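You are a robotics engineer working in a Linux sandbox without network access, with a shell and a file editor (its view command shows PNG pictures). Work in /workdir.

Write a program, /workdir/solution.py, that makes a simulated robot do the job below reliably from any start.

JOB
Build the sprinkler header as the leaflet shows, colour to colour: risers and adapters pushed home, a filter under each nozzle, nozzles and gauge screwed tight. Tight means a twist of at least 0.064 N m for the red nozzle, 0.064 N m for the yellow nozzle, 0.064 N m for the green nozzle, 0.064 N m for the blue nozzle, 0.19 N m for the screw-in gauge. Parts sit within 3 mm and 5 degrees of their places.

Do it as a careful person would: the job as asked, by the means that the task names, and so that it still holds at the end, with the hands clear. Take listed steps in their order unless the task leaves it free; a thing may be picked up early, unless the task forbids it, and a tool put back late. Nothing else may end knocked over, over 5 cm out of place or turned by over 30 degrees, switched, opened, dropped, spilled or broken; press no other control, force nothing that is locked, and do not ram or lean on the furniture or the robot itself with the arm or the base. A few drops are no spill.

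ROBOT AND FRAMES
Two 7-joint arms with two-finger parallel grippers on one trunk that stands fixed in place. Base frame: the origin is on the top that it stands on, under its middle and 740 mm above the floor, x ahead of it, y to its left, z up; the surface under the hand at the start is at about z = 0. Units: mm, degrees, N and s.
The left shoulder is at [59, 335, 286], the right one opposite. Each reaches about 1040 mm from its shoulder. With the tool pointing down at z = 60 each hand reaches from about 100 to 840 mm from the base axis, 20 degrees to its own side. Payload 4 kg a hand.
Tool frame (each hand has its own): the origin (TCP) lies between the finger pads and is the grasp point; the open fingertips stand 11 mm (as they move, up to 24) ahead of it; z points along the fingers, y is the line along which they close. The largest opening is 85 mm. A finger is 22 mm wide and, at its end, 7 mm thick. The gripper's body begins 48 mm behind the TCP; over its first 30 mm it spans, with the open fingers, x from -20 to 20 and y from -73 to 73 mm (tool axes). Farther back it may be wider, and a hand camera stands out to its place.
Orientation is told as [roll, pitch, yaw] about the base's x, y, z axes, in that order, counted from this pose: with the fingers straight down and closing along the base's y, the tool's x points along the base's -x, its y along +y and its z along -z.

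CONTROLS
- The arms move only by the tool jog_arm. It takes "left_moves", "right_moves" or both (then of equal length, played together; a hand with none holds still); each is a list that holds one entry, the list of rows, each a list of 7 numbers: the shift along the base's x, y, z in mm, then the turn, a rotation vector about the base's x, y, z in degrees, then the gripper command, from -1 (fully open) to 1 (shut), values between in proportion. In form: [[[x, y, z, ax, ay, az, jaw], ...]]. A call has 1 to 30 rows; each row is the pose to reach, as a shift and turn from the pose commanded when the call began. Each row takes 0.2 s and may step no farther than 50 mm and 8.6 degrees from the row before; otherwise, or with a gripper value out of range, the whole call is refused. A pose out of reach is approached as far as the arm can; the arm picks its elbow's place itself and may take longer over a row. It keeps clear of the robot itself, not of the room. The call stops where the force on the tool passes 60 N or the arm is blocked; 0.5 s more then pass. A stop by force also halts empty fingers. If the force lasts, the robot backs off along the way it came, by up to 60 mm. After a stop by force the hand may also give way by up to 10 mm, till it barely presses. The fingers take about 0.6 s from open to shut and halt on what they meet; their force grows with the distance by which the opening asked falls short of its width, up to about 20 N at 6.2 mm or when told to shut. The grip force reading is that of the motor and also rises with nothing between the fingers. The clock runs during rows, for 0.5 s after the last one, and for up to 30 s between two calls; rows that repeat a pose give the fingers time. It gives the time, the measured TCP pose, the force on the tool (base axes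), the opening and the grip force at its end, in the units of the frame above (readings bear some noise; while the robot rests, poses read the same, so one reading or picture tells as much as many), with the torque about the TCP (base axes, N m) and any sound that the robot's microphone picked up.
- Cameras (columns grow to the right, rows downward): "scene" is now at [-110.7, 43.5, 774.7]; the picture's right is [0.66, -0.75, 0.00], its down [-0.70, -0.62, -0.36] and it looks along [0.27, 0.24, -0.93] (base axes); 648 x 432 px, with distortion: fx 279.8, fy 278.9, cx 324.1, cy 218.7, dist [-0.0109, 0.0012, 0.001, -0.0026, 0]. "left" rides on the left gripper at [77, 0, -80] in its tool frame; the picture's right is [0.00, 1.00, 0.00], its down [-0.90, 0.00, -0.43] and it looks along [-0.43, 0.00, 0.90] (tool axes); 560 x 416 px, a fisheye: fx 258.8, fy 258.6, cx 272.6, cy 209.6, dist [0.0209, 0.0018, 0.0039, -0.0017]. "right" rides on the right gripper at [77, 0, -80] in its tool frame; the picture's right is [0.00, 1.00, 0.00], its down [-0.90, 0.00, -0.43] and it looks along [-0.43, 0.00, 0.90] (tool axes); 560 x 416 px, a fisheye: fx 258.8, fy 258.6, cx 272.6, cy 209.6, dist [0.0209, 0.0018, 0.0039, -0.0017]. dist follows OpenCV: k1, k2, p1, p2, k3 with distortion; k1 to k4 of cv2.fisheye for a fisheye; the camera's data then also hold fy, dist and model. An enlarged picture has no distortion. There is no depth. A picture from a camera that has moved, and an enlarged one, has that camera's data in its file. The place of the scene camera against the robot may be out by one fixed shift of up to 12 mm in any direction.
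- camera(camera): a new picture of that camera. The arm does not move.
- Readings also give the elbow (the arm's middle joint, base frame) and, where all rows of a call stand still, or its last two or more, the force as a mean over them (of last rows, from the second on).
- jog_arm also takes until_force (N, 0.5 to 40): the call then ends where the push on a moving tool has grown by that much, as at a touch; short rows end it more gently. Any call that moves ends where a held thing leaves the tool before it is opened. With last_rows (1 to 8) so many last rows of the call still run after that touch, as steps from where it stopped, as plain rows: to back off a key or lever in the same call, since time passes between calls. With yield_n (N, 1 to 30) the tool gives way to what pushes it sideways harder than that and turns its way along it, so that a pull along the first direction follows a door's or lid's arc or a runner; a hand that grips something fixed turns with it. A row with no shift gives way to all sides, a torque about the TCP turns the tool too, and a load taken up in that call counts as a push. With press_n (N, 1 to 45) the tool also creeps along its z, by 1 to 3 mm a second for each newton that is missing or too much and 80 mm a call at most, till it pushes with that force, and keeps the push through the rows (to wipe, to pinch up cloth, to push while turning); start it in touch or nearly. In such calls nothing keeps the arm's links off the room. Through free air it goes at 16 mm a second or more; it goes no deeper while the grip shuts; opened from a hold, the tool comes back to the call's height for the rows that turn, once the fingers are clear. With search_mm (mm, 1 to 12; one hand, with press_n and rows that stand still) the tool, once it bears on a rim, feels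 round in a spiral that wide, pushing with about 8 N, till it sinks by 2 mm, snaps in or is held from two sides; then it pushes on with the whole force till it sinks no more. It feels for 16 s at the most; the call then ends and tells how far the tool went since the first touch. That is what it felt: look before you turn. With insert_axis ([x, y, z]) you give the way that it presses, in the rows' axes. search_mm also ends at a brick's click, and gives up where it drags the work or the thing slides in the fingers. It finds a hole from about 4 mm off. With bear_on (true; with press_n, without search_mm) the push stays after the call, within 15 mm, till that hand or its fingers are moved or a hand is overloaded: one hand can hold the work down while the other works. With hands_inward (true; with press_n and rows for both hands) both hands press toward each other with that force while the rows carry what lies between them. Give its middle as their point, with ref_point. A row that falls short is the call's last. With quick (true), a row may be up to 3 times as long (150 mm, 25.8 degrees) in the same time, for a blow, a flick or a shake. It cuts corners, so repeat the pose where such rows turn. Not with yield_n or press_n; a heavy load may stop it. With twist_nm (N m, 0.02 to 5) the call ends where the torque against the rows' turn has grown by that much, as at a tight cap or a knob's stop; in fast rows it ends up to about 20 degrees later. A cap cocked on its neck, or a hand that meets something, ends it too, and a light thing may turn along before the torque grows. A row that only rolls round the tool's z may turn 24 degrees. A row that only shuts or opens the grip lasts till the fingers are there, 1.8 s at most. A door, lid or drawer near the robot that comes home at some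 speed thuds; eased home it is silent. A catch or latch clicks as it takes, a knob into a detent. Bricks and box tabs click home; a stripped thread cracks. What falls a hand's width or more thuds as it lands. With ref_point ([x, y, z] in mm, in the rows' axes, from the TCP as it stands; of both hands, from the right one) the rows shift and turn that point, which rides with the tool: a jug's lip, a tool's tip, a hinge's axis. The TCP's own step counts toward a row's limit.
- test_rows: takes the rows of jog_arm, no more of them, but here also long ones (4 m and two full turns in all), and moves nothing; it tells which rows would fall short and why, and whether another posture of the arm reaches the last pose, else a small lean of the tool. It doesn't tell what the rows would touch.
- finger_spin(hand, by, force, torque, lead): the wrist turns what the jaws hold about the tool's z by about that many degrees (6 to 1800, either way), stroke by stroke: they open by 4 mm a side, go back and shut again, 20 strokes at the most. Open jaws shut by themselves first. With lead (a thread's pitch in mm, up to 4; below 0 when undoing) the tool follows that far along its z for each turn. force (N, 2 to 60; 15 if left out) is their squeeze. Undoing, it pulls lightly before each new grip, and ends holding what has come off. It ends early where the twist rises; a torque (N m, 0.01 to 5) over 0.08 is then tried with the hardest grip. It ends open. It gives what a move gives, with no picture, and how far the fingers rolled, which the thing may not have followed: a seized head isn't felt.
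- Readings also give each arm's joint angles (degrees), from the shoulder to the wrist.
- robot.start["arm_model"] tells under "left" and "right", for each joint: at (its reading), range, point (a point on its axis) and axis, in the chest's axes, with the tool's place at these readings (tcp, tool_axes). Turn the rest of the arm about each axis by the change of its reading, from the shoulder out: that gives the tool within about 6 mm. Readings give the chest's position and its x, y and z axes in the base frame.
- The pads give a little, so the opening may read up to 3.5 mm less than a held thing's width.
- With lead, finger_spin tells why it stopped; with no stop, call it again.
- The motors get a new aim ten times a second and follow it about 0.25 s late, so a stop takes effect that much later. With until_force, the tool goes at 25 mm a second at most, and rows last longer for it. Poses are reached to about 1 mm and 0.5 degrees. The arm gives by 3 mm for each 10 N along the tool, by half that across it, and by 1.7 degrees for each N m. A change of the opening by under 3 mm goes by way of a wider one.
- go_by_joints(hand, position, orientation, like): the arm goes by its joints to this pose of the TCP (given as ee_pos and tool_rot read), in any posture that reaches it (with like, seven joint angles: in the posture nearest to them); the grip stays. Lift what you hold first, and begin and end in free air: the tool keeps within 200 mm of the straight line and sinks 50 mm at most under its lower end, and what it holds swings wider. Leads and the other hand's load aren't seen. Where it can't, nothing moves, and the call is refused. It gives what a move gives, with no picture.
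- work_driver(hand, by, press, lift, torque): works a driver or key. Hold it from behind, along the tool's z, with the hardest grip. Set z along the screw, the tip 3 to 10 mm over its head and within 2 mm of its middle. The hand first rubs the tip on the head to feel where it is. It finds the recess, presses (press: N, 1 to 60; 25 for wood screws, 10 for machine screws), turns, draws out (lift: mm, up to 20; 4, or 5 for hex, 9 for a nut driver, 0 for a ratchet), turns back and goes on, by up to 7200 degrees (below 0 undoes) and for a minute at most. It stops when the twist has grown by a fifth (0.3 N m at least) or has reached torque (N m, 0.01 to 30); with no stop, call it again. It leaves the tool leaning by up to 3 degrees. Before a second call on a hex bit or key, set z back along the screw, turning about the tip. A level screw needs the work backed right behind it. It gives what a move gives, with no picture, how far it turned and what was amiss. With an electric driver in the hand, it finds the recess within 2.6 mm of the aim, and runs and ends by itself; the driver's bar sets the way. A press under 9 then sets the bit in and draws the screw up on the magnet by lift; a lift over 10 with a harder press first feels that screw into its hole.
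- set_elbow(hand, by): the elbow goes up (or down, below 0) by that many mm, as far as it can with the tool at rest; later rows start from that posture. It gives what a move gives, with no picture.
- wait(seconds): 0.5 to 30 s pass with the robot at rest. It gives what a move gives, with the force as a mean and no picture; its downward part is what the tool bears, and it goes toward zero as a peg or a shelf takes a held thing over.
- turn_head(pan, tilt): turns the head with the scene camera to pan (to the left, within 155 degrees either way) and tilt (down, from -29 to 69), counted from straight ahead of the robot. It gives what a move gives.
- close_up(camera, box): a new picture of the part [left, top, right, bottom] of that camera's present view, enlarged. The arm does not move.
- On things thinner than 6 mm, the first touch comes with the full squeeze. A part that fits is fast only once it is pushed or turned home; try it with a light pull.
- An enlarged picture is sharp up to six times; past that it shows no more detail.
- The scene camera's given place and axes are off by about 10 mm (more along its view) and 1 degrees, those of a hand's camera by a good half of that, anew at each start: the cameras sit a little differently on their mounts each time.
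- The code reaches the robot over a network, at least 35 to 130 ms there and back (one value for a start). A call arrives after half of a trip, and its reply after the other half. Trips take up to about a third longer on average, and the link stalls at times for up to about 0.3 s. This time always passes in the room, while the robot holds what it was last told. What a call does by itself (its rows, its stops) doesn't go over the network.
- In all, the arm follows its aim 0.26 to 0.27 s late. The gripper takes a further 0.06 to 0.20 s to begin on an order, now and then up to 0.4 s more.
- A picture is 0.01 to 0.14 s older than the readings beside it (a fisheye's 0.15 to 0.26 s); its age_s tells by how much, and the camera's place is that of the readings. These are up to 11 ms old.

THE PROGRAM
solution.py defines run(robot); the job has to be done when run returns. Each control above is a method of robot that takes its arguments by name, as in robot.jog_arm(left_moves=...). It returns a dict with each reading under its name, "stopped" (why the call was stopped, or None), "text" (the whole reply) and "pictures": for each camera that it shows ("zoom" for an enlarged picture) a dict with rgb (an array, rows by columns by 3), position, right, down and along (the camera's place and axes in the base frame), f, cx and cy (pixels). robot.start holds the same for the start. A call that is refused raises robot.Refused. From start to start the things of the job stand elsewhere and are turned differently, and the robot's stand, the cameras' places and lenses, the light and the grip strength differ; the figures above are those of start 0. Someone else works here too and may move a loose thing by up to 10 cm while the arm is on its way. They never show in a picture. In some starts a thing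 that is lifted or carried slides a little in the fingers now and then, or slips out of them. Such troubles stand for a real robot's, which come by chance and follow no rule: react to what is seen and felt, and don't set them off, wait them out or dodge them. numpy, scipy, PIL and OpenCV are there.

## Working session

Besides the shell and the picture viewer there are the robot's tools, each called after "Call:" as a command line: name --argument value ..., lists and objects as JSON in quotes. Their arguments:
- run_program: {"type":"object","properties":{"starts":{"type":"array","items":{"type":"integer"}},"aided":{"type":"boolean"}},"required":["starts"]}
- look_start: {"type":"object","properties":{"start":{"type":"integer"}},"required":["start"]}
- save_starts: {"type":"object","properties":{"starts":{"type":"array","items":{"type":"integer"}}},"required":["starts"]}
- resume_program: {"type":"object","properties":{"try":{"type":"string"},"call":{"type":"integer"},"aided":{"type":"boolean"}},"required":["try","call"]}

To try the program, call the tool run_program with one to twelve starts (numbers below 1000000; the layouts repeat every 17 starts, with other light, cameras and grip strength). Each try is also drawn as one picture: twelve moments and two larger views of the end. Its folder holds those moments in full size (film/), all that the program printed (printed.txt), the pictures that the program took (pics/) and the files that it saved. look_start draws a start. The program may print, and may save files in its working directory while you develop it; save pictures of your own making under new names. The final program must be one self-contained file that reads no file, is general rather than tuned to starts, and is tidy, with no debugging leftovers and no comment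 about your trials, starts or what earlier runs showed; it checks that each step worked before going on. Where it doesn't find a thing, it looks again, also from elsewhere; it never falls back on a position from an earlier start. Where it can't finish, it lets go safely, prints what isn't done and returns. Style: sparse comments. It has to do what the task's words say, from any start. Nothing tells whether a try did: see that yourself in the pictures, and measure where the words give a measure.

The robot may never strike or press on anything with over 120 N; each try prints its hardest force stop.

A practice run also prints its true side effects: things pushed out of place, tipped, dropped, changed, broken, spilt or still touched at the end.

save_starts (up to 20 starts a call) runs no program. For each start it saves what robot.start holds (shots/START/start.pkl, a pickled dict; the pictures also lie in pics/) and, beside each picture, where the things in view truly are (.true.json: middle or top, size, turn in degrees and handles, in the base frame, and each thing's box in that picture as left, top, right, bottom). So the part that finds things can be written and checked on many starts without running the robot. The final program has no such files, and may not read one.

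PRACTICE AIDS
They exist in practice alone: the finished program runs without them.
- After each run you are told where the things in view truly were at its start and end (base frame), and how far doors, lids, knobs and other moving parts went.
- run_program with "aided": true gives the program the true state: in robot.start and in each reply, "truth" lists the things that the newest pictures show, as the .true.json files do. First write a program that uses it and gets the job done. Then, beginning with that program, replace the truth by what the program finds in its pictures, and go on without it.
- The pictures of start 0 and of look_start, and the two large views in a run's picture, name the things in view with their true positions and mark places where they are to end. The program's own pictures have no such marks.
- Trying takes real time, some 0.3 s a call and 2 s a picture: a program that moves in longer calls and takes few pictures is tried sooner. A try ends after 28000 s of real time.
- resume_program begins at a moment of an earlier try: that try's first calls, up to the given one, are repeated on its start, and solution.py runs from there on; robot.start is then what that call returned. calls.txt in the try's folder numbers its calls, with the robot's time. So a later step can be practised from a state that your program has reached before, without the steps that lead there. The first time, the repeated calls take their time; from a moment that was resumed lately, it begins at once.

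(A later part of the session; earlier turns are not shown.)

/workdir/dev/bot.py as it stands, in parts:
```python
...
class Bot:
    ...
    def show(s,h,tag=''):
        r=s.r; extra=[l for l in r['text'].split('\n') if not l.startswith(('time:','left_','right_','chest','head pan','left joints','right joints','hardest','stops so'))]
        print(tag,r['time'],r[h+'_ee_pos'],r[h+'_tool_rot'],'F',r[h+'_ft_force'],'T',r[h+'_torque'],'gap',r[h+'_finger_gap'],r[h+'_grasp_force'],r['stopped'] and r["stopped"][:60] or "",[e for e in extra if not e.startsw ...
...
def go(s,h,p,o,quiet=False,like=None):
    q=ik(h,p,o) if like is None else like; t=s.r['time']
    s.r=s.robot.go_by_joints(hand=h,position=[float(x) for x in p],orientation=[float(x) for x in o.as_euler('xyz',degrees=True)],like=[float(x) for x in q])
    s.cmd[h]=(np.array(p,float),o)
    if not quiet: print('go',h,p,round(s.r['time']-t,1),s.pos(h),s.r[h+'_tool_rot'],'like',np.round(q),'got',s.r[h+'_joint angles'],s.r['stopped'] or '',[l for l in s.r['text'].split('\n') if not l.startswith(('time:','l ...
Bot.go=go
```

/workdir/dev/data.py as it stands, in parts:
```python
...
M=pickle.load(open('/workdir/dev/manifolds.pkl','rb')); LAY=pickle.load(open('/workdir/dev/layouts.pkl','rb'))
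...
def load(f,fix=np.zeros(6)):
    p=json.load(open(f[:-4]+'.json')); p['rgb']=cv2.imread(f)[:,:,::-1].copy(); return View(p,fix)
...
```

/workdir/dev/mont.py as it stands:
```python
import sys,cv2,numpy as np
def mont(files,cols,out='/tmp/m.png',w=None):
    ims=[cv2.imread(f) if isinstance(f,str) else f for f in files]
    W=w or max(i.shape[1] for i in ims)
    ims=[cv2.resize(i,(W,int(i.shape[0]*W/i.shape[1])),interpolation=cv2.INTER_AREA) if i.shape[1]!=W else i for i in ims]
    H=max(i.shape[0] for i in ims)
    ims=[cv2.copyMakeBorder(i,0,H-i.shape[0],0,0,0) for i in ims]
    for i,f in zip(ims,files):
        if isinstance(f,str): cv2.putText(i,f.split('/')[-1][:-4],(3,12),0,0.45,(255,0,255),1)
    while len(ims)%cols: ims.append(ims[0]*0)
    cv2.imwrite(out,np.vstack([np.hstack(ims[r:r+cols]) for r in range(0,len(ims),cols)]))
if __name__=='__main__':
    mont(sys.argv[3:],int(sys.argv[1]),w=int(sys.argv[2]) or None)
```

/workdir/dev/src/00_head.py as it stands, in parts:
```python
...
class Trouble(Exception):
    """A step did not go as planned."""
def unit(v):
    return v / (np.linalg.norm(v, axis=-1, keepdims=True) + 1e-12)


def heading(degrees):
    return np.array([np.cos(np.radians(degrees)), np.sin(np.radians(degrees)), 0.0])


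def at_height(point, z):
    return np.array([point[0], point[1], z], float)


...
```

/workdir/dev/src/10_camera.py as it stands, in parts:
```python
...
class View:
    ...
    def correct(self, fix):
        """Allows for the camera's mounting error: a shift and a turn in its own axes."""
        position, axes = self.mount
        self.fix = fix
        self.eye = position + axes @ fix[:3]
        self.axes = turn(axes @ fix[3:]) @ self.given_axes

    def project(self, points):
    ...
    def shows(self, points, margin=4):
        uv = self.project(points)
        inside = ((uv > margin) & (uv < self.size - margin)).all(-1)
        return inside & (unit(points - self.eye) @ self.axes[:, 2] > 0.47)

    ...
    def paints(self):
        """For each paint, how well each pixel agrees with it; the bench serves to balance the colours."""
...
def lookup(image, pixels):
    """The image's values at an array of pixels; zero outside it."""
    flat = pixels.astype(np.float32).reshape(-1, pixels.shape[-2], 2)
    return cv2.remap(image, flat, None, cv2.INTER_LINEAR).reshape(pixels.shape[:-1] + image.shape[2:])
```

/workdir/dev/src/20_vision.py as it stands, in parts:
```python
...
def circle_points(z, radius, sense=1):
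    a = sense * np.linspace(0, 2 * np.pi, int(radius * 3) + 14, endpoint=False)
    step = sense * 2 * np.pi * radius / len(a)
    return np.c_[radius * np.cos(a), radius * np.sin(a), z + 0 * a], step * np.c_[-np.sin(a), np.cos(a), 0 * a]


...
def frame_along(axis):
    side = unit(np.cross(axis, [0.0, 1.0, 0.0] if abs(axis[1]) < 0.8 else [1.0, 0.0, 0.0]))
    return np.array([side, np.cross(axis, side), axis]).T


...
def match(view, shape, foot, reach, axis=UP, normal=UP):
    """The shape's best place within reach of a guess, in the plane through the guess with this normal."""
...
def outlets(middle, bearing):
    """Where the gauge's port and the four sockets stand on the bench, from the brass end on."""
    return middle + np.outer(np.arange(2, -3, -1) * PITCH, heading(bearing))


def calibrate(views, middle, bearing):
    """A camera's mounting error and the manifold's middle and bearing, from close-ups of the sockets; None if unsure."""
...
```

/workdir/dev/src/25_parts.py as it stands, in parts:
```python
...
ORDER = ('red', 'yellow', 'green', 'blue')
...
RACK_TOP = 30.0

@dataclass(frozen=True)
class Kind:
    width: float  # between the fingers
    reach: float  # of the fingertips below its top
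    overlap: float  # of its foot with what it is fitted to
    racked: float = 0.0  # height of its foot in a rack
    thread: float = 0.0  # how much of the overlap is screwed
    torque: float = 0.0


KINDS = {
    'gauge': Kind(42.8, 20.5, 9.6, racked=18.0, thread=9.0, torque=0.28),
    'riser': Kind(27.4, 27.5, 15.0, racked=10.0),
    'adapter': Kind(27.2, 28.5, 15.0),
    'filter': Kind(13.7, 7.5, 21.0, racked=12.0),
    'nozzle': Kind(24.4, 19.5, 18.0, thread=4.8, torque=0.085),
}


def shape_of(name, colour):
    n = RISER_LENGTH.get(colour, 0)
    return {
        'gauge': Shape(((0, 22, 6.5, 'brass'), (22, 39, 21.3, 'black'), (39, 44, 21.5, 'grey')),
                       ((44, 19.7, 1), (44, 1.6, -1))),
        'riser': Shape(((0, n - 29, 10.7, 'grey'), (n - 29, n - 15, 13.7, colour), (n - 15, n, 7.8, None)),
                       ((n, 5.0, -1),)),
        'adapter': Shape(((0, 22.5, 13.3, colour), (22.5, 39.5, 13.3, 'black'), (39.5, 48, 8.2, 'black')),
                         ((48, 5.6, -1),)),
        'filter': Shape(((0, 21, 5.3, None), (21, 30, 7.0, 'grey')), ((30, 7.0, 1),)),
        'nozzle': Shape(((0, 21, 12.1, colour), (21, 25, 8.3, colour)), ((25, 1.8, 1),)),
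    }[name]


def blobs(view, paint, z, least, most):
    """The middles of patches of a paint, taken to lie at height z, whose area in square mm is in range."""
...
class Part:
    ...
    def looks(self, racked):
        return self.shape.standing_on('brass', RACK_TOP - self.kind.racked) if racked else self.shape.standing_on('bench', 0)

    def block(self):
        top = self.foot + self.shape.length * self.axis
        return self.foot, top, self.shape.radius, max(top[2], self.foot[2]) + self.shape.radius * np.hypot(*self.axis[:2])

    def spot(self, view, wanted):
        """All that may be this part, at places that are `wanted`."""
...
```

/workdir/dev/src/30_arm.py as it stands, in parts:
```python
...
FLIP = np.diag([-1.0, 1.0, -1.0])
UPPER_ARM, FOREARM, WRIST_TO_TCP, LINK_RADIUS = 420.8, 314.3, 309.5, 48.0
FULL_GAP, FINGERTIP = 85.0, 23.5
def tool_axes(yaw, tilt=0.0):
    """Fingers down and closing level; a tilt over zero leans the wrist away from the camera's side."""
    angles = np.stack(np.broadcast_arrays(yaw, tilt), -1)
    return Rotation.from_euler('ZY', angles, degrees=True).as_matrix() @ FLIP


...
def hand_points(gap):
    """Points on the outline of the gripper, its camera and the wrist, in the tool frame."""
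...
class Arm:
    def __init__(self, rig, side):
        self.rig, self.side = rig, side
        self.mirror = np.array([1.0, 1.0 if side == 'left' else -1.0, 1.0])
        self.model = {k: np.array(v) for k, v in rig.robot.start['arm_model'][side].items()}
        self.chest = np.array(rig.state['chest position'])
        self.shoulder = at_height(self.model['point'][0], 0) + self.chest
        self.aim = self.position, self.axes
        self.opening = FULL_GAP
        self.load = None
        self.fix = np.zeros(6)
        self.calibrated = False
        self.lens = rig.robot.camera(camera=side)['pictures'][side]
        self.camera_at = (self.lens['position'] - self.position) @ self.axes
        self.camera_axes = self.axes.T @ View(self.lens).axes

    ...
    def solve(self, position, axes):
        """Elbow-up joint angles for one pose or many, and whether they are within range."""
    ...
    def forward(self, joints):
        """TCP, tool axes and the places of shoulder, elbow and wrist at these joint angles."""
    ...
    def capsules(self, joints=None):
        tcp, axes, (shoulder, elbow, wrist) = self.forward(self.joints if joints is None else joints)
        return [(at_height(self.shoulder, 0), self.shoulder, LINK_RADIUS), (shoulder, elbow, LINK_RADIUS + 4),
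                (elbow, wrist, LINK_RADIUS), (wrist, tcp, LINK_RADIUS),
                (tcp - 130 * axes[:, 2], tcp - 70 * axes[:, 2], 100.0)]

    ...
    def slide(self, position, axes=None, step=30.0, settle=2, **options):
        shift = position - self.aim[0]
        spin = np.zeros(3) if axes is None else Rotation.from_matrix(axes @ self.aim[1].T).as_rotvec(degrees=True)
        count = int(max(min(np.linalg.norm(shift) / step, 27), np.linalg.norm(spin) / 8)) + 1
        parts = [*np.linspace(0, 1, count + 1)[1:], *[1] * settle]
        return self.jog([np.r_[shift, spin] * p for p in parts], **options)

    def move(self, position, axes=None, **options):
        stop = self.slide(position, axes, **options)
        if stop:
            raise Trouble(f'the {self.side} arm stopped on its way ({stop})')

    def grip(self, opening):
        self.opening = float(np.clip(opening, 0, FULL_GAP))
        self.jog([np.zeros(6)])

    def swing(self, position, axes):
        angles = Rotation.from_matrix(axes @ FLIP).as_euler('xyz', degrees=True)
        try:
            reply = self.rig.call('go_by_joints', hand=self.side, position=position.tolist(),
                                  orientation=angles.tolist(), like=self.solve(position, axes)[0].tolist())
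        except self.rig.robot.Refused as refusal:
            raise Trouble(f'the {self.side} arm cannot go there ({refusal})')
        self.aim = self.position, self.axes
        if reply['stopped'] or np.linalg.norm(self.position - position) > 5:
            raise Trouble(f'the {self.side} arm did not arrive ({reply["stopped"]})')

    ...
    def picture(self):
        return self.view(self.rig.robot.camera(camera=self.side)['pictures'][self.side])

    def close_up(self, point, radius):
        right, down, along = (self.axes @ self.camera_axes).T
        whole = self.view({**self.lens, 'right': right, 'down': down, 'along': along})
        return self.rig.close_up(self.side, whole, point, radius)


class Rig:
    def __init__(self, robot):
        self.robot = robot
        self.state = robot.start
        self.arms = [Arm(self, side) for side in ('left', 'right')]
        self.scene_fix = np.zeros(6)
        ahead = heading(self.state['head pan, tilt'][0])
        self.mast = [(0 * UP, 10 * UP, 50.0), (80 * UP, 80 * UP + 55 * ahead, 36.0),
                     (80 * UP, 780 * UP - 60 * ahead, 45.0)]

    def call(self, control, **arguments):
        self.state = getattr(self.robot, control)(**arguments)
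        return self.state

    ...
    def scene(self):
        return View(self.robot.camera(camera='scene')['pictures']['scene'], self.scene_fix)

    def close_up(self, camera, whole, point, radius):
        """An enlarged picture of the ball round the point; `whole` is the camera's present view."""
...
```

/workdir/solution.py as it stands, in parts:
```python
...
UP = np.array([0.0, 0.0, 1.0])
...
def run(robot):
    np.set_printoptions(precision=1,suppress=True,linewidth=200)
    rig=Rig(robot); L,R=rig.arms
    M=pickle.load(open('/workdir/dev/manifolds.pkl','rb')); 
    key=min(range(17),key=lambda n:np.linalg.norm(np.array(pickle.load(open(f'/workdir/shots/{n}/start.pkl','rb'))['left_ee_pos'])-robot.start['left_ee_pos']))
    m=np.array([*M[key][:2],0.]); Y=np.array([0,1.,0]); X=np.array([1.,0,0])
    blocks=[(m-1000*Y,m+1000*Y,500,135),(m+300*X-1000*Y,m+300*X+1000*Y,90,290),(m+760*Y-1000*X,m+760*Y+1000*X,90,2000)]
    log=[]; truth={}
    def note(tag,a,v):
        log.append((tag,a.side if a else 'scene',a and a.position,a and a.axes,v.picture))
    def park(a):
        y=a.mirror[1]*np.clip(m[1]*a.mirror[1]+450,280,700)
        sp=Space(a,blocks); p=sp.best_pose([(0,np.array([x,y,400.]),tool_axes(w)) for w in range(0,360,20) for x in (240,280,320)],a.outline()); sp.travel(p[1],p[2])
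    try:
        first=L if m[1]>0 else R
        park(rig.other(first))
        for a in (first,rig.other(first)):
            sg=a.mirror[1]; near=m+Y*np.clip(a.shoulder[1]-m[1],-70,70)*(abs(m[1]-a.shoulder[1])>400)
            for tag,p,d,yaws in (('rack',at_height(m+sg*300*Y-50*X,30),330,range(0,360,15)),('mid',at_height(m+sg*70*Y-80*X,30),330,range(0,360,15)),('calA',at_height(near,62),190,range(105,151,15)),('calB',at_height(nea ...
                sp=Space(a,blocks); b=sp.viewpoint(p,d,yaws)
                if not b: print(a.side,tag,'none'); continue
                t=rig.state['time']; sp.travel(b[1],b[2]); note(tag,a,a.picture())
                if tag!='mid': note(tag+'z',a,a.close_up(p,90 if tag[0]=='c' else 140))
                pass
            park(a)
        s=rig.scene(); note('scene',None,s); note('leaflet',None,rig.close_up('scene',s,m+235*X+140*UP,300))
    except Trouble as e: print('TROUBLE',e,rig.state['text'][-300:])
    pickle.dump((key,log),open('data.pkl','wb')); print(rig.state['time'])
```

```bash
cd /workdir; python3 - <<'E'
p='/workdir/dev/src/25_parts.py'; s=open(p).read()
s=s.replace("""    overlap: float  # of its foot with what it is fitted to
""","""    overlap: float  # of its foot with what it is fitted to
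    sure: float  # the least score of a true sighting
""")
s=s.replace("9.6, racked","9.6, 0.8, racked").replace("15.0, racked","15.0, 0.4, racked").replace("28.5, 15.0)","28.5, 15.0, 0.7)").replace("21.0, racked","21.0, 0.55, racked").replace("18.0, thread","18.0, 0.75, thread")
s=s.rstrip('\n')+'''


@dataclass
class Hold:
    """A part's foot and axis in the tool frame."""
    part: Part
    foot: np.ndarray
    axis: np.ndarray

    @classmethod
    def planned(cls, part, lean):
        axis = tool_axes(0, lean)[2]
        pinch = part.shape.length - part.kind.reach + np.abs(axis) @ [11, 0, 7]
        return cls(part, (FINGERTIP - 7) * UP - pinch * axis, axis)

    @property
    def lean(self):
        return np.degrees(np.arctan2(self.axis[0], -self.axis[2]))

    def pose(self, foot, yaw):
        """The tool's pose that stands the part on this foot."""
        axes = tool_axes(yaw, self.lean)
        return foot - axes @ self.foot, axes

    def poses(self, foot):
        return [(0.0, *pose) for pose in zip(*self.pose(foot, np.arange(0, 360, 10)))]

    def outline(self):
        points = [circle_points(z, radius)[0][::5] for low, high, radius, _ in self.part.shape.bands for z in (low, high)]
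        return self.foot + np.vstack(points) @ frame_along(self.axis).T


'''
open(p,'w').write(s)

p='/workdir/dev/src/30_arm.py'; s=open(p).read()
s=s.replace("""        self.calibrated = False
""","""        self.rest = None
        self.parked = False
""")
s=s.replace("""        self.scene_fix = np.zeros(6)
""","")
s=s.replace("['pictures']['scene'], self.scene_fix)","['pictures']['scene'])")
s=s.replace("""        angles = Rotation.from_matrix(axes @ FLIP).as_euler('xyz', degrees=True)
""","""        angles = Rotation.from_matrix(axes @ FLIP).as_euler('xyz', degrees=True)
        self.parked = False
""")
open(p,'w').write(s)
E
cat > dev/src/40_plan.py <<'E'
# ---------------------------------------------------------------- planning

def capsule_gaps(points, capsules):
    """Distances from each point to the surface of each capsule (end, end, radius)."""
    a, b, radius = (np.array(column) for column in zip(*capsules))
    p, d = points[:, None, :a.shape[1]] - a, b - a
    t = np.clip((p * d).sum(-1) / ((d * d).sum(-1) + 1e-9), 0, 1)
    return np.linalg.norm(p - t[..., None] * d, axis=-1) - radius


class Blocks:
    """Things on the bench, each as (end, end, radius, top)."""

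    def __init__(self, blocks):
        self.outlines = [(a[:2], b[:2], radius) for a, b, radius, _ in blocks]
        self.tops = np.array([block[3] for block in blocks])

    def gap(self, points, headroom=0.0):
        """The least sideways room of the points."""
        middle, spread = points.mean(0, keepdims=True), np.linalg.norm(np.ptp(points[:, :2], axis=0))
        near = (capsule_gaps(middle, self.outlines)[0] < spread + 100) & (self.tops + headroom > points[:, 2].min())
        if not near.any():
            return 100.0
        tops = self.tops[near] + headroom
        points = points[points[:, 2] < tops.max()]
        return capsule_gaps(points, list(itertools.compress(self.outlines, near)))[points[:, 2:] < tops].min(initial=100.0)

    def hide(self, eye, point):
        return self.gap(np.linspace(point, eye, 70)) < 0


class Space:
    """What one arm must keep clear of: the blocks and the robot, whose other arm is at rest."""

    def __init__(self, arm, blocks):
        other = arm.rig.other(arm)
        self.arm, self.blocks = arm, Blocks(blocks)
        self.robot = arm.rig.mast + other.capsules(other.rest)

    def room(self, joints, position, axes, points, headroom=3.0, floor=1.4):
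        """Sideways room to the things on the bench, and room to the robot."""
        cloud = position + points @ axes.T
        own = self.arm.capsules(joints)
        links = np.vstack([np.linspace(a, b, 12) for a, b, _ in own[1:3]])
        bench = min(self.blocks.gap(cloud, headroom), self.blocks.gap(links - LINK_RADIUS * UP, headroom) - 25)
        robot = min(capsule_gaps(cloud[::2], self.robot + own[:2]).min(),
                    capsule_gaps(links, self.robot).min() - LINK_RADIUS)
        return bench if cloud[:, 2].min() > floor else -100.0, robot

    def best_pose(self, poses, points, least=3.0, enough=15.0, since=None, rise=0.0):
        """The cheapest (cost, position, axes, joints) of the poses (extra cost, position, axes), or None."""
        extra, positions, axes = (np.array(column) for column in zip(*poses))
        joints, ok = self.arm.solve(positions, axes)
        ok &= self.arm.solve(positions + rise * UP, axes)[1]
        costs = extra + 0.1 * np.abs(joints - (self.arm.joints if since is None else since)).max(1)
        costs += 0.1 * np.maximum(np.abs(joints[:, 6]) - 120, 0)
        best = None
        for i in sorted(np.flatnonzero(ok), key=lambda i: costs[i]):
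            if best and best[0] < costs[i]:
                break
            bench, robot = self.room(joints[i], positions[i], axes[i], points)
            cost = costs[i] + 4 * max(enough - bench, 0) + max(35 - robot, 0)
            if bench >= least and robot >= 10 and (not best or cost < best[0]):
                best = cost, positions[i], axes[i], joints[i]
        return best

    def route(self, start, goal, points):
        """The lowest two places, over the start and the goal, between which a swing of the joints is clear."""
        (a, a_axes, a_joints), (b, b_axes) = start, goal
        for level in np.arange(min(a[2], b[2]), 541, 20):
            ends = at_height(a, max(a[2], level)), at_height(b, max(b[2], level))
            (first, first_ok), (last, last_ok) = self.arm.solve(ends[0], a_axes), self.arm.solve(ends[1], b_axes)
            lift = np.zeros(3)
            if level <= a[2] or not first_ok or abs(a_joints[2]) > 30:
                first, lift = a_joints, ends[0] - a
            if not last_ok:
                continue
            rooms = []
            for t in np.linspace(0, 1, int(np.abs(last - first).max() / 5) + 3):
                joints = first + t * (last - first)
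                position, axes, _ = self.arm.forward(joints)
                rooms.append(self.room(joints, position + (1 - t) * lift, axes, points, headroom=18.0, floor=62.0))
                if level > 440 and len(rooms) == 1:
                    least = min(12, rooms[0][0] - 5)
                elif len(rooms) == 1:
                    least = 12
                if rooms[-1][0] < least:
                    break
            else:
                robot = np.array(rooms)[:, 1]
                if robot.min() > min(15, robot[0] - 2, robot[-1] - 2):
                    return ends

    def travel(self, position, axes):
        """Up, over and down to the pose, by way of a pose in front of the shoulder if need be."""
        arm, points = self.arm, self.arm.outline()
        here = *arm.aim, arm.joints
        legs = [(self.route(here, (position, axes), points), axes)]
        for out in (-25, 0, 25):
            if all(ends for ends, _ in legs):
                break
            bearing = out * arm.mirror[1]
            via = at_height(arm.shoulder + 300 * heading(bearing), 400), tool_axes(180 + bearing)
            legs = [(self.route(here, via, points), via[1]),
                    (self.route((*via, arm.solve(*via)[0]), (position, axes), points), axes)]
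        if not all(ends for ends, _ in legs):
            raise Trouble(f'no clear way for the {arm.side} arm')
        for (first, last), leg_axes in legs:
            if abs(first[2] - arm.aim[0][2]) > 1:
                arm.move(first, settle=0)
            arm.swing(last, leg_axes)
        if last[2] > position[2] + 1:
            arm.move(position, axes)

    def viewpoint(self, point, distance, yaws=range(0, 360, 15)):
        """A pose from which the hand's camera looks steeply down on the point, or None."""
        arm, poses = self.arm, []
        sight = arm.camera_axes @ unit(np.array([0, -0.1, 1]))
        for yaw, tilt, farther in itertools.product(yaws, (-20, -10, 0, 15, 30, 45, 60), (0, 40, 80)):
            axes = tool_axes(yaw, tilt)
            eye = point - (distance + farther) * axes @ sight
            poses.append((0.4 * abs(tilt - 5) + 0.2 * farther, eye - axes @ arm.camera_at, axes))
        return self.best_pose(poses, arm.outline(), least=20, enough=20)


E
cat > dev/src/45_bench.py <<'E'
# ---------------------------------------------------------------- the bench

AHEAD, LEFT = heading(0), heading(90)
STEPS = [('gauge', None, 0)] + [(name, None if name == 'filter' else colour, i + 1)
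                                for name in ('riser', 'adapter', 'filter', 'nozzle') for i, colour in enumerate(ORDER)]


def column_top(outlet, parts):
    return (SOCKET_TOP if outlet else PORT_TOP) + sum(part.shape.length - part.kind.overlap for part in parts)


class Bench:
    """What is known of the manifold, the parts and the things round them."""

    def __init__(self, middle, bearing):
        self.middle, self.bearing = middle, bearing
        self.loose = [Part(name, colour) for name, colour, _ in STEPS]
        self.columns = [[] for _ in range(5)]
        self.full_height = [column_top(i, [part for part, step in zip(self.loose, STEPS) if step[2] == i])
                            for i in range(5)]
        self.racks = []
        self.strips = np.arange(-700.0, 701, 50)
        self.depths = np.full(len(self.strips), 110.0)

    def mouth(self, outlet):
        return at_height(outlets(self.middle, self.bearing)[outlet], column_top(outlet, self.columns[outlet]))

    def surroundings(self):
        """The end of the work space on the left, and the leaflets that lean back behind the manifold."""
        wall = self.middle + 780 * LEFT
        blocks = [(wall - 900 * AHEAD, wall + 900 * AHEAD, 95, 2000)]
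        for y, depth in zip(self.strips[::2], cv2.erode(self.depths, np.ones((3, 1)))[::2, 0]):
            for low, high in itertools.pairwise((0, 45, 95, 150, 215, 290)):
                foot = self.middle + y * LEFT + (depth + 0.35 * low + 130) * AHEAD
                blocks.append((foot - 35 * LEFT, foot + 35 * LEFT, 130, high))
        return blocks

    def fixtures(self, but=None, finished=False):
        along, across = heading(self.bearing), heading(self.bearing + 90)
        blocks = [(self.middle - 182 * along, self.middle + 214 * along, 18, 49)]
        blocks += [(self.middle + s * along - 29 * across, self.middle + s * along + 29 * across, 10, 10)
                   for s in (-105, 105)]
        for i, mouth in enumerate(map(self.mouth, range(5))):
            if i != but:
                blocks.append((mouth, mouth, 14.5 if i else 22, self.full_height[i] if finished else mouth[2]))
        return blocks + self.surroundings()

    def blocks(self, but=None, finished=False):
        """All things in the way, but for one part or one outlet."""
        return (self.fixtures(but, finished) + self.racks
                + [part.block() for part in self.loose if part is not but and not part.lost])

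    def unknown(self):
        return self.surroundings() + [(self.middle - 900 * LEFT, self.middle + 900 * LEFT, 500, 135)]

    def measure_depths(self, views):
        """How far the bare bench reaches behind the manifold, strip by strip."""
        xs = np.arange(100.0, 260, 5)
        y, x = np.meshgrid((self.strips[:, None] + np.arange(-20, 21, 10)).ravel(), xs, indexing='ij')
        points = self.middle + np.dstack([x, y, 0 * x])
        bare = np.max([lookup(view.paints['bench'], view.project(points)) * view.shows(points) for view in views], 0)
        bare = bare.reshape(len(self.strips), -1, len(xs)).mean(1)
        self.depths = np.maximum(xs[np.cumsum(bare - 0.4, 1).argmax(1)] - 10, 100)

    def notice(self, views):
        """Brings the places of the loose parts up to date with what the views show."""
        fixtures, sightings = Blocks(self.fixtures()), []
        for kind, view in itertools.product({str(part): part for part in self.loose}.values(), views):
            def wanted(point):
                x, y, _ = point - self.middle
                return x > -345 and abs(y) < 520 and not fixtures.hide(view.eye, point)
            sightings += [(found, kind) for found in kind.spot(view, wanted) if found.score > kind.kind.sure]
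        pending, taken = list(self.loose), []
        for found, kind in sorted(sightings, key=lambda item: -item[0].score):
            alike = [part for part in pending if str(part) == str(kind)]
            if alike and all(np.linalg.norm((found.foot - foot)[:2]) > 18 for foot in taken):
                part = min(alike, key=lambda part: 20 if part.lost else np.linalg.norm(part.foot - found.foot))
                taken.append(found.foot)
                if part.lost or np.linalg.norm(part.foot - found.foot) < 10 or self.gone(part, views):
                    pending.remove(part)
                    self.put(part, found.foot, found.axis)

    def gone(self, part, views):
        others = Blocks(self.blocks(but=part))
        middle = part.foot + part.axis * part.shape.length * 0.8
        scores = [match(view, part.shape, part.foot, 4, part.axis).score
                  for view in views if view.shows(middle, 30) and not others.hide(view.eye, middle)]
        return bool(scores) and max(scores) < 0.5 * part.kind.sure

    def put(self, part, foot, axis):
        part.foot, part.axis, part.lost = foot, axis, False
        if part.kind.racked and foot[2] == part.kind.racked and all(
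                np.linalg.norm(foot - rack[0]) > 15 for rack in self.racks):
            self.racks.append((foot, foot, {'filter': 32, 'riser': 42, 'gauge': 50}[part.name], RACK_TOP))


E
cat > dev/src/50_job.py <<'E'
# ---------------------------------------------------------------- the job

LEANS = (0, 10, -10, 20, -20, 30, -30, 45, -45, 60)
SPARE_OPENING = 14.0


@dataclass
class Plan:
    cost: float
    arm: Arm
    hold: Hold
    position: np.ndarray
    axes: np.ndarray


class Job:
    def __init__(self, robot):
        self.rig = Rig(robot)
        self.bench = Bench(*self.find_manifold())

    def find_manifold(self):
        score, middle, bearing = find_manifold(self.rig.scene(), (300, 80), (160, 480), range(0, 360, 5))
        if score < 1.7:
            raise Trouble('the manifold is not to be seen')
        return middle, bearing

    def park(self, arm, blocks):
        """Takes the arm up and out to its own side."""
        y = min(self.bench.middle[1] + 530, 700) if arm.side == 'left' else min(self.bench.middle[1] - 450, -520)
        space = Space(arm, blocks)
        poses = [(0.0, np.array([x, y, 400.0]), tool_axes(yaw)) for yaw in range(0, 360, 20) for x in (240, 280, 320)]
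        pose = space.best_pose(poses, arm.outline())
        if not pose:
            raise Trouble(f'no place of rest for the {arm.side} arm')
        space.travel(*pose[1:3])
        arm.rest, arm.parked = arm.joints, True

    def go(self, arm, position, axes, blocks):
        other = self.rig.other(arm)
        if not other.parked:
            self.park(other, blocks)
        Space(arm, blocks).travel(position, axes)

    def look(self, arm, point, distance, blocks, yaws=range(0, 360, 15)):
        pose = Space(arm, blocks).viewpoint(point, distance, yaws)
        if pose:
            self.go(arm, *pose[1:3], blocks)
            return arm.picture()

    def survey(self):
        """Each hand's camera looks over its side of the bench and is calibrated on the manifold's sockets."""
        bench, views, places = self.bench, [], []
        scene_middle, blocks = bench.middle, bench.unknown()
        arms = self.rig.arms[::1 if bench.middle[1] > 0 else -1]
        self.park(arms[1], blocks)
        for arm in arms:
            side = arm.mirror[1] * LEFT
            own = [self.look(arm, bench.middle + y * side + x * AHEAD + 30 * UP, 330, blocks) for x, y in ((-50, 300), (-80, 70))]
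            close_ups, result = [], None
            for along, swivel, distance in ((0, -45, 180), (-70, 45, 180), (-35, 0, 280), (-70, -30, 220), (0, 30, 220),
                                            (-35, 80, 180), (-35, -80, 180)):
                point = bench.middle + along * heading(bench.bearing) + SOCKET_TOP * UP
                x, y, _ = point - arm.shoulder
                yaw = 180 + np.clip(np.degrees(np.arctan2(y, x)), -30, 30) + swivel
                own.append(self.look(arm, point, distance, blocks, yaw + np.arange(-20, 21, 10)))
                if own[-1]:
                    close_ups.append(self.rig.close_up(arm.side, own[-1], point, 130))
                    result = len(close_ups) >= 3 and calibrate(close_ups, bench.middle, bench.bearing)
                if result:
                    break
            else:
                raise Trouble(f'the sockets are not clear to the {arm.side} camera')
            arm.fix = result[0]
            places.append(result[1:])
            for view in filter(None, own):
                view.correct(arm.fix)
                views.append(view)
            self.park(arm, blocks)
        bench.middle, bench.bearing = (np.mean(values, 0) for values in zip(*places))
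        scene = self.rig.scene()
        scene.correct(np.r_[(bench.middle - scene_middle) @ scene.axes, 0, 0, 0])
        bench.measure_depths(views + [scene])
        bench.notice(views)
        return places

    def search(self, part):
        """Looks all over the bench, starting where the part was last."""
        bench = self.bench
        part.lost = True
        last = bench.middle if part.foot is None else part.foot
        points = [bench.middle + [x, y, 0] for x in (-210, -70, 70) for y in range(-400, 401, 200)]
        for point in [last] + sorted(points, key=lambda point: np.linalg.norm(point - last)):
            for arm in sorted(self.rig.arms, key=lambda arm: arm.parked):
                view = self.look(arm, at_height(point, 20), 300, bench.blocks() + bench.unknown())
                if view:
                    bench.notice([view])
                    break
            if not part.lost:
                return
        raise Trouble(f'the {part} is nowhere to be seen')

    def place_pose(self, arm, hold, foot, blocks, since=None):
        poses = hold.poses(foot)
        if hold.part.kind.thread and abs(hold.lean) < 3:
            wrist = arm.solve(*map(np.array, list(zip(*poses))[1:]))[0][:, 6]
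            poses = [(max(abs(angle) - 30, 0) * 0.3, *pose[1:]) for angle, pose in zip(wrist, poses)]
        points = hand_points(hold.part.kind.width + SPARE_OPENING)
        return Space(arm, blocks).best_pose(poses, points, since=since, rise=50)

    def plan(self, part, foot, outlet=None, finished=False):
        """The cheapest way to take the part and stand it on that foot, or None."""
        best, points = None, hand_points(part.kind.width + SPARE_OPENING)
        round_part, round_foot = self.bench.blocks(part, finished), self.bench.blocks(part if outlet is None else outlet, finished)
        for lean, arm in itertools.product(LEANS, self.rig.arms):
            cost = 1.5 * abs(lean) + 20 * bool(lean and part.kind.thread) + 15 * arm.parked
            if best and best.cost < cost + 10:
                continue
            hold = Hold.planned(part, lean)
            pick = Space(arm, round_part).best_pose(hold.poses(part.foot), points, rise=70)
            place = pick and self.place_pose(arm, hold, foot, round_foot, pick[3])
            if place and (not best or cost + pick[0] + place[0] < best.cost):
                best = Plan(cost + pick[0] + place[0], arm, hold, *pick[1:3])
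        return best

    def pick(self, plan):
        bench, arm, part = self.bench, plan.arm, plan.hold.part
        rise = max(part.block()[3] + 20, 66) - (plan.position + hand_points(40) @ plan.axes.T)[:, 2].min()
        arm.grip(part.kind.width + SPARE_OPENING)
        self.go(arm, plan.position + rise * UP, plan.axes, bench.blocks())
        middle = part.foot + part.axis * (part.shape.length - 12)
        found = match(arm.close_up(middle, 45), part.looks(part.foot[2] > 0), part.foot, 8, part.axis)
        if found.score < 0.8 * part.kind.sure:
            part.lost = True
            raise Trouble(f'the {part} is not where it was')
        position = plan.position + found.foot - part.foot
        part.foot = found.foot
        arm.move(position + rise * UP, settle=1)
        stop = arm.slide(position, step=5, until_force=8)
        if not stop:
            arm.grip(0)
        if stop or abs(arm.gap - part.kind.width) > 3.5:
            part.lost = True
            self.let_go(arm, part, rise)
            raise Trouble(f'the fingers missed the {part}')
        arm.load = replace(plan.hold)
        self.measure_hold(arm, part.foot[2])
        bench.loose.remove(part)
        arm.move(arm.aim[0] + 25 * UP, step=8, settle=0)

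    def measure_hold(self, arm, z=None):
        hold = arm.load
        foot, axis = arm.position + arm.axes @ hold.foot, arm.axes @ hold.axis
        shape = hold.part.shape
        view = arm.close_up(foot + axis * shape.length / 2, shape.length / 2 + 20)
        found = match(view, shape, foot if z is None else at_height(foot, z), 5, axis)
        hold.foot = (found.foot - arm.position) @ arm.axes
        return found

    def let_go(self, arm, part, rise):
        arm.load = None
        arm.grip(part.kind.width + SPARE_OPENING)
        arm.move(arm.aim[0] + rise * UP, step=15)

    def carry(self, arm, foot, outlet):
        """Brings the held part over its place; gives the tool's pose that stands it there."""
        hold, bench = arm.load, self.bench
        pose = self.place_pose(arm, hold, foot, bench.blocks(outlet))
        if not pose:
            raise Trouble(f'no room to put the {hold.part} down')
        rise = 22 + hold.part.kind.overlap
        self.go(arm, pose[1] + rise * UP, pose[2], bench.blocks())
        if abs(arm.gap - hold.part.kind.width) > 3.5:
            raise Trouble(f'the {hold.part} has slipped out')
        self.measure_hold(arm)
        return foot - pose[2] @ hold.foot, pose[2]

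    def fit(self, arm, outlet):
        part, kind = arm.load.part, arm.load.part.kind
        seat = self.bench.mouth(outlet) - kind.overlap * UP
        position, axes = self.carry(arm, seat, outlet)
        arm.move(position + (kind.overlap + 5) * UP, step=10)
        stop = arm.slide(position + (kind.thread - 3) * UP, step=2, until_force=5)
        left = arm.position[2] - position[2] - kind.thread
        if kind.thread:
            self.screw(arm, part)
        elif part.name != 'filter':
            stop = arm.slide(position - 8 * UP, step=2, until_force=20)
            snapped = 'snap' in self.rig.state['text']
            arm.move(at_height(arm.position, arm.position[2] + 1))
        self.let_go(arm, part, kind.reach + 25)
        found = match(arm.close_up(seat + part.shape.length * UP, 45), part.shape, seat, 6)
        self.bench.columns[outlet].append(part)
        return found

    def screw(self, arm, part):
        kind = part.kind
        for _ in range(6):
            reply = self.rig.call('finger_spin', hand=arm.side, by=720, force=30, torque=kind.torque, lead=1.5)
            arm.aim = arm.position, arm.axes
            if reply['stopped']:
                break
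        arm.opening = arm.gap

    def step(self, name, colour, outlet):
        bench = self.bench
        for _ in range(6):
            part = min((part for part in bench.loose if (part.name, part.colour) == (name, colour)), key=lambda part: part.lost)
            if part.lost:
                self.search(part)
            plan = self.plan(part, bench.mouth(outlet) - part.kind.overlap * UP, outlet)
            if not plan:
                raise Trouble(f'the {part} cannot be reached')
            try:
                self.pick(plan)
            except Trouble as trouble:
                print(f'{trouble}; trying again')
                continue
            return self.fit(plan.arm, outlet)
        raise Trouble(f'the {part} could not be picked up')

    def build(self):
        self.survey()
        for step in STEPS:
            self.step(*step)
        for arm in self.rig.arms:
            if not arm.parked:
                self.park(arm, self.bench.blocks())


def run(robot):
    try:
        Job(robot).build()
    except Trouble as trouble:
        print(f'Not done: {trouble}')
E
cat > dev/offline.py <<'E'
exec(open('/workdir/dev/data.py').read())
import time
class Mock:
    def __init__(s,n): s.start=pickle.load(open(f'/workdir/shots/{n}/start.pkl','rb'))
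    def camera(s,camera): return s.start
def world(n):
    j=Job.__new__(Job); j.rig=Rig(Mock(n)); b=j.bench=Bench(np.array([*M[n][:2],0.]),90.); b.depths[:]=110
    fs=[np.array(x[1]) for x in LAY[n] if x[0]=='fs']; k=0
    for p in b.loose:
        if p.name=='gauge':
            c=np.mean(fs,0); a=[x[2] for x in LAY[n] if x[0]=='fs'][0]; f=c+76.6*heading(a+90)
        elif p.name=='filter': f=fs[k]; k+=1
        else: f=[np.array(x[1]) for x in LAY[n] if x[0]==p.colour[0]+p.name[0]][0]
        b.put(p,at_height(f,p.kind.racked),UP)
    for a in j.rig.arms:
        y=min(b.middle[1]+530,700) if a.side=='left' else min(b.middle[1]-450,-520)
        q=[a.solve(np.array([280,y,400.]),tool_axes(w)) for w in (180,)][0][0]; a.rest=q; a.parked=True
        j.rig.state[a.side+'_joint angles']=q
    return j
E
cat > /tmp/a.py <<'E'
exec(open('/workdir/dev/offline.py').read())
for n in range(17):
    j=world(n); b=j.bench; out=[]; t=time.time()
    for name,col,o in STEPS:
        p=[p for p in b.loose if (p.name,p.colour)==(name,col)][0]
        pl=j.plan(p,b.mouth(o)-p.kind.overlap*UP,o)
        tag=(col or ' ')[0].strip()+name[0]
        out.append(f'{tag}:NONE{(p.foot-b.middle)[:2].round()}' if not pl else f'{tag}:{pl.arm.side[0]}'+(f'{pl.hold.lean:+.0f}' if abs(pl.hold.lean)>1 else '')+(f'({pl.cost:.0f})' if pl.cost>60 else ''))
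        b.loose.remove(p); b.columns[o].append(p)
    print(n,' '.join(out),round(time.time()-t))
E
python3 /tmp/a.py
```

```text
Traceback (most recent call last):
  File "/tmp/a.py", line 1, in <module>
    exec(open('/workdir/dev/offline.py').read())
    ~~~~^^^^^^^^^^^^^^^^^^^^^^^^^^^^^^^^^^^^^^^^
  File "<string>", line 1, in <module>
  File "<string>", line 3, in <module>
  File "<string>", line 388
    'gauge': Kind(42.8, 20.5, 9.6, 0.8, racked=18.0, 0.75, thread=9.0, torque=0.28),
                                                                                  ^
SyntaxError: positional argument follows keyword argument
```

```bash
cd /workdir; sed -i 's/racked=18.0, 0.75, thread/racked=18.0, thread/' dev/src/25_parts.py; grep -n "Kind(" dev/src/25_parts.py; python3 /tmp/a.py
```

```text
20:    'gauge': Kind(42.8, 20.5, 9.6, 0.8, racked=18.0, thread=9.0, torque=0.28),
21:    'riser': Kind(27.4, 27.5, 15.0, 0.4, racked=10.0),
22:    'adapter': Kind(27.2, 28.5, 15.0, 0.7),
23:    'filter': Kind(13.7, 7.5, 21.0, 0.55, racked=12.0),
24:    'nozzle': Kind(24.4, 19.5, 18.0, 0.75, thread=4.8, torque=0.085),
0 g:l rr:l-10(78) yr:l-10 gr:l br:l ra:r+10(64) ya:r ga:NONE[-34. 147.] ba:r f:l f:l f:l f:r rn:r yn:NONE[-35.  41.] gn:NONE[  36. -180.] bn:r 14
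1 g:l-20(84) rr:r+10 yr:NONE[128. 318.] gr:l br:r-20(74) ra:r+10 ya:NONE[-26. -66.] ga:r ba:r f:l f:l f:l f:l rn:l yn:r-20(118) gn:l-20(99) bn:r-20(94) 17
2 g:r rr:r+10 yr:l-10 gr:l-20 br:l ra:r ya:r ga:r ba:NONE[-27.  18.] f:l f:l f:l f:l rn:r-20(128) yn:NONE[59. 53.] gn:l bn:r+10(107) 15
3 g:l rr:l-10(72) yr:l-10 gr:l br:l ra:NONE[ 22. 187.] ya:NONE[-51.  45.] ga:l-20 ba:l-30(78) f:r-20(65) f:l f:r f:r rn:r-20(87) yn:r-10(88) gn:r bn:r 10
4 g:l rr:l yr:l-10 gr:l br:l ra:NONE[-22.  19.] ya:NONE[ 45. -54.] ga:l-30(71) ba:r+10(83) f:l f:l f:l f:l rn:NONE[ -33. -112.] yn:r-10(91) gn:NONE[  52. -186.] bn:r 19
5 g:r-45(160) rr:l+10 yr:l-10 gr:l br:l ra:l+10(93) ya:NONE[-10. -26.] ga:l-30(71) ba:NONE[-48.  68.] f:l f:l f:l f:r rn:NONE[ -19. -155.] yn:r+10(80) gn:r bn:NONE[  64. -172.] 21
6 g:r rr:r+20(62) yr:l+10 gr:l br:l ra:r-20(61) ya:r ga:r ba:r f:l f:l f:l f:l rn:l-20(86) yn:r-20(86) gn:l bn:r 7
7 g:r-10(63) rr:r-10(94) yr:l-20 gr:r-10 br:r ra:r-10 ya:r ga:r ba:r f:l-20(66) f:l-20(65) f:l f:l+10 rn:l yn:r-20(118) gn:l bn:l 6Traceback (most recent call last):
  File "/tmp/a.py", line 3, in <module>
    j=world(n); b=j.bench; out=[]; t=time.time()
  File "<string>", line 13, in world
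IndexError: list index out of range
```

```bash
cd /workdir; cat > /tmp/b.py <<'E'
exec(open('/workdir/dev/data.py').read())
F=pickle.load(open('/workdir/dev/fixes.pkl','rb'))
for n in range(17): print(n,np.round(M[n][:2]),len(LAY[n]), [k for k in ['rr','yr','gr','br','ra','ya','ga','ba','rn','yn','gn','bn'] if k not in [x[0] for x in LAY[n]]], sum(x[0]=='fs' for x in LAY[n]))
for s in (0,2,3,4,7,10,15,16):
    V=views(s,F); p=Part('gauge'); fs=[np.array(x[1]) for x in LAY[s] if x[0]=='fs']; c=np.mean(fs,0)
    g=max(p.spot(V['right','rack'],lambda q:True),key=lambda m:m.score); d=g.foot-c
    print(s,F[s,'left'][1:],np.degrees(np.arctan2(d[1],d[0])).round(),[x[2] for x in LAY[s] if x[0]=='fs'][0])
E
python3 /tmp/b.py
```

```text
0 [296. 236.] 16 [] 4
1 [236.  68.] 16 [] 4
2 [232.  84.] 16 [] 4
3 [264. 280.] 16 [] 4
4 [288. 328.] 16 [] 4
5 [280. 344.] 16 [] 4
6 [264.  80.] 16 [] 4
7 [260.  -8.] 16 [] 4
8 [232.  64.] 16 ['rr', 'gr'] 4
9 [240.  88.] 16 [] 4
10 [248. 136.] 16 [] 4
11 [240.  92.] 16 [] 4
12 [276. 280.] 16 [] 4
13 [248. 120.] 16 [] 4
14 [ 252. -212.] 16 [] 4
15 [ 244. -120.] 16 [] 4
16 [256. 376.] 16 [] 4
0 (array([300.51, 229.76,   0.  ]), np.float64(89.93020946177255)) -7.0 -98.0
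2 (array([249.95,  79.99,   0.  ]), np.float64(90.26781371822743)) 34.0 -57.0
3 (array([249.96, 279.45,   0.  ]), np.float64(90.33162678293156)) 4.0 -86.0
4 (array([299.77, 329.4 ,   0.  ]), np.float64(89.93331060072002)) 31.0 -59.0
7 (array([250.02, -20.6 ,   0.  ]), np.float64(90.59721537630224)) 8.0 -81.0
10 (array([250.12, 129.77,   0.  ]), np.float64(90.72782011697576)) -6.0 -96.0
15 (array([ 250.39, -120.36,    0.  ]), np.float64(90.29407708983835)) 4.0 -85.0
16 (array([250.26, 379.78,   0.  ]), np.float64(90.03084328926)) 4.0 -87.0
```

```bash
cd /workdir; python3 - <<'E'
s=open('dev/offline.py').read()
s=s.replace("Bench(np.array([*M[n][:2],0.]),90.)","Bench(np.array([250. if M[n][0]<272 else 300.,round((M[n][1]-80)/50)*50+80,0.]),90.)")
s=s.replace("        else: f=[","        elif n==8 and p.name=='riser' and p.colour in('red','green'): f=np.array([x[1] for x in LAY[n] if x[0]=='yr'][0])+([-60,0,0] if p.colour=='red' else [0,60,0])\n        else: f=[")
open('dev/offline.py','w').write(s)
E
python3 /tmp/a.py
```

```text
0 g:l rr:l-10(78) yr:l-10 gr:l br:l ra:r+10(61) ya:r ga:NONE[-38. 153.] ba:r f:l f:l f:l f:r rn:r yn:r-20(138) gn:NONE[  32. -174.] bn:r 9
1 g:r(68) rr:r+10 yr:NONE[114. 306.] gr:l br:l-10 ra:r+10 ya:r+10(85) ga:r ba:r f:l f:l f:l f:l rn:l yn:r-20(86) gn:l-10(66) bn:r-10(87) 10
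2 g:r rr:r+10 yr:l-10 gr:l-20 br:l ra:r ya:r ga:r+10(63) ba:r-20(72) f:l f:l f:l f:l rn:l-20(85) yn:NONE[41. 57.] gn:l bn:r(70) 11
3 g:l-10(70) rr:l-10(73) yr:l-10 gr:l br:l ra:NONE[ 36. 187.] ya:NONE[-37.  45.] ga:l-20 ba:l-30(78) f:r-20(65) f:l f:r f:r rn:r-20(87) yn:r-20(136) gn:r bn:r 10
4 g:l rr:l yr:l-10 gr:l br:l ra:NONE[-34.  17.] ya:NONE[ 33. -56.] ga:l-30(71) ba:r+10(63) f:l f:l f:l f:l rn:r-20(107) yn:r-10(90) gn:l(73) bn:r 11
5 g:l-10(79) rr:l+10 yr:l-10 gr:l br:l ra:NONE[31. 40.] ya:NONE[-30. -12.] ga:l-30(72) ba:r+20(81) f:l f:l f:l f:r rn:r-20(130) yn:r+10(78) gn:r bn:NONE[  44. -158.] 14
6 g:r rr:r+20(62) yr:l+20(78) gr:l br:l ra:r-20(61) ya:r ga:r ba:r+10 f:l f:l f:l f:l rn:NONE[ -31. -172.] yn:r-20(139) gn:l bn:r 9
7 g:r-10(64) rr:r-10(94) yr:l-20 gr:r-10 br:r ra:r-10 ya:r-10 ga:r ba:r f:l-20(66) f:l-20(65) f:l f:l+10 rn:l yn:NONE[-39.  33.] gn:l bn:l 8
8 g:l-20(84) rr:l-30(76) yr:l-10 gr:l br:l-10 ra:r ya:r-20(103) ga:r ba:NONE[-33. 134.] f:l f:l f:l f:r rn:l-20(85) yn:r gn:l-20(81) bn:NONE[ 40. -59.] 14
9 g:l-20(85) rr:l-45(141) yr:l-10 gr:l-10 br:l-10 ra:r ya:r+20(102) ga:r ba:r(63) f:l f:l f:l f:l rn:NONE[ 34. -61.] yn:r gn:l bn:l 12
10 g:r-10(65) rr:l-20(106) yr:l-10 gr:l br:l ra:r+10 ya:NONE[-36. -80.] ga:r-20(64) ba:r(69) f:l f:l f:l f:l rn:l yn:r gn:r-10(87) bn:l-20(120) 11
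11 g:r rr:r yr:l-10 gr:l-10 br:l ra:r+20(121) ya:r+10 ga:r-10 ba:r f:l f:l f:l f:l rn:l+20(107) yn:r-20(84) gn:l-20(91) bn:r-10(66) 10
12 g:l rr:l yr:l-10 gr:l br:l ra:r+10(67) ya:r ga:l ba:r-10(68) f:l-10 f:l f:r f:r rn:NONE[ -23. -131.] yn:r gn:r bn:r 7
13 g:r(65) rr:r+10(75) yr:l+20(79) gr:l br:l ra:r-10(79) ya:NONE[44. 43.] ga:r-20(62) ba:r f:l f:l f:l f:l rn:r-30(118) yn:r-20(89) gn:l-10(91) bn:r 14
14 g:NONE[ 121. -359.] rr:l(79) yr:r-10 gr:l-10 br:r ra:NONE[-31.  45.] ya:NONE[ 28. -34.] ga:l-10(61) ba:l-10 f:r f:r f:r f:r-10(76) rn:l-20(100) yn:l gn:NONE[ 43. -98.] bn:l+10(63) 16
15 g:r rr:r+10 yr:l gr:l-10 br:l ra:l ya:l+10(79) ga:r ba:l f:r-10 f:r-10 f:r-10 f:r-10 rn:l yn:l gn:l bn:l(78) 8
16 g:l rr:l+10 yr:l-10 gr:l br:l ra:l-10 ya:l-45(100) ga:l-10 ba:l-20 f:l f:l f:l f:l rn:NONE[ 42. -80.] yn:NONE[-45. -30.] gn:r-10(95) bn:NONE[-42. -89.] 13
```

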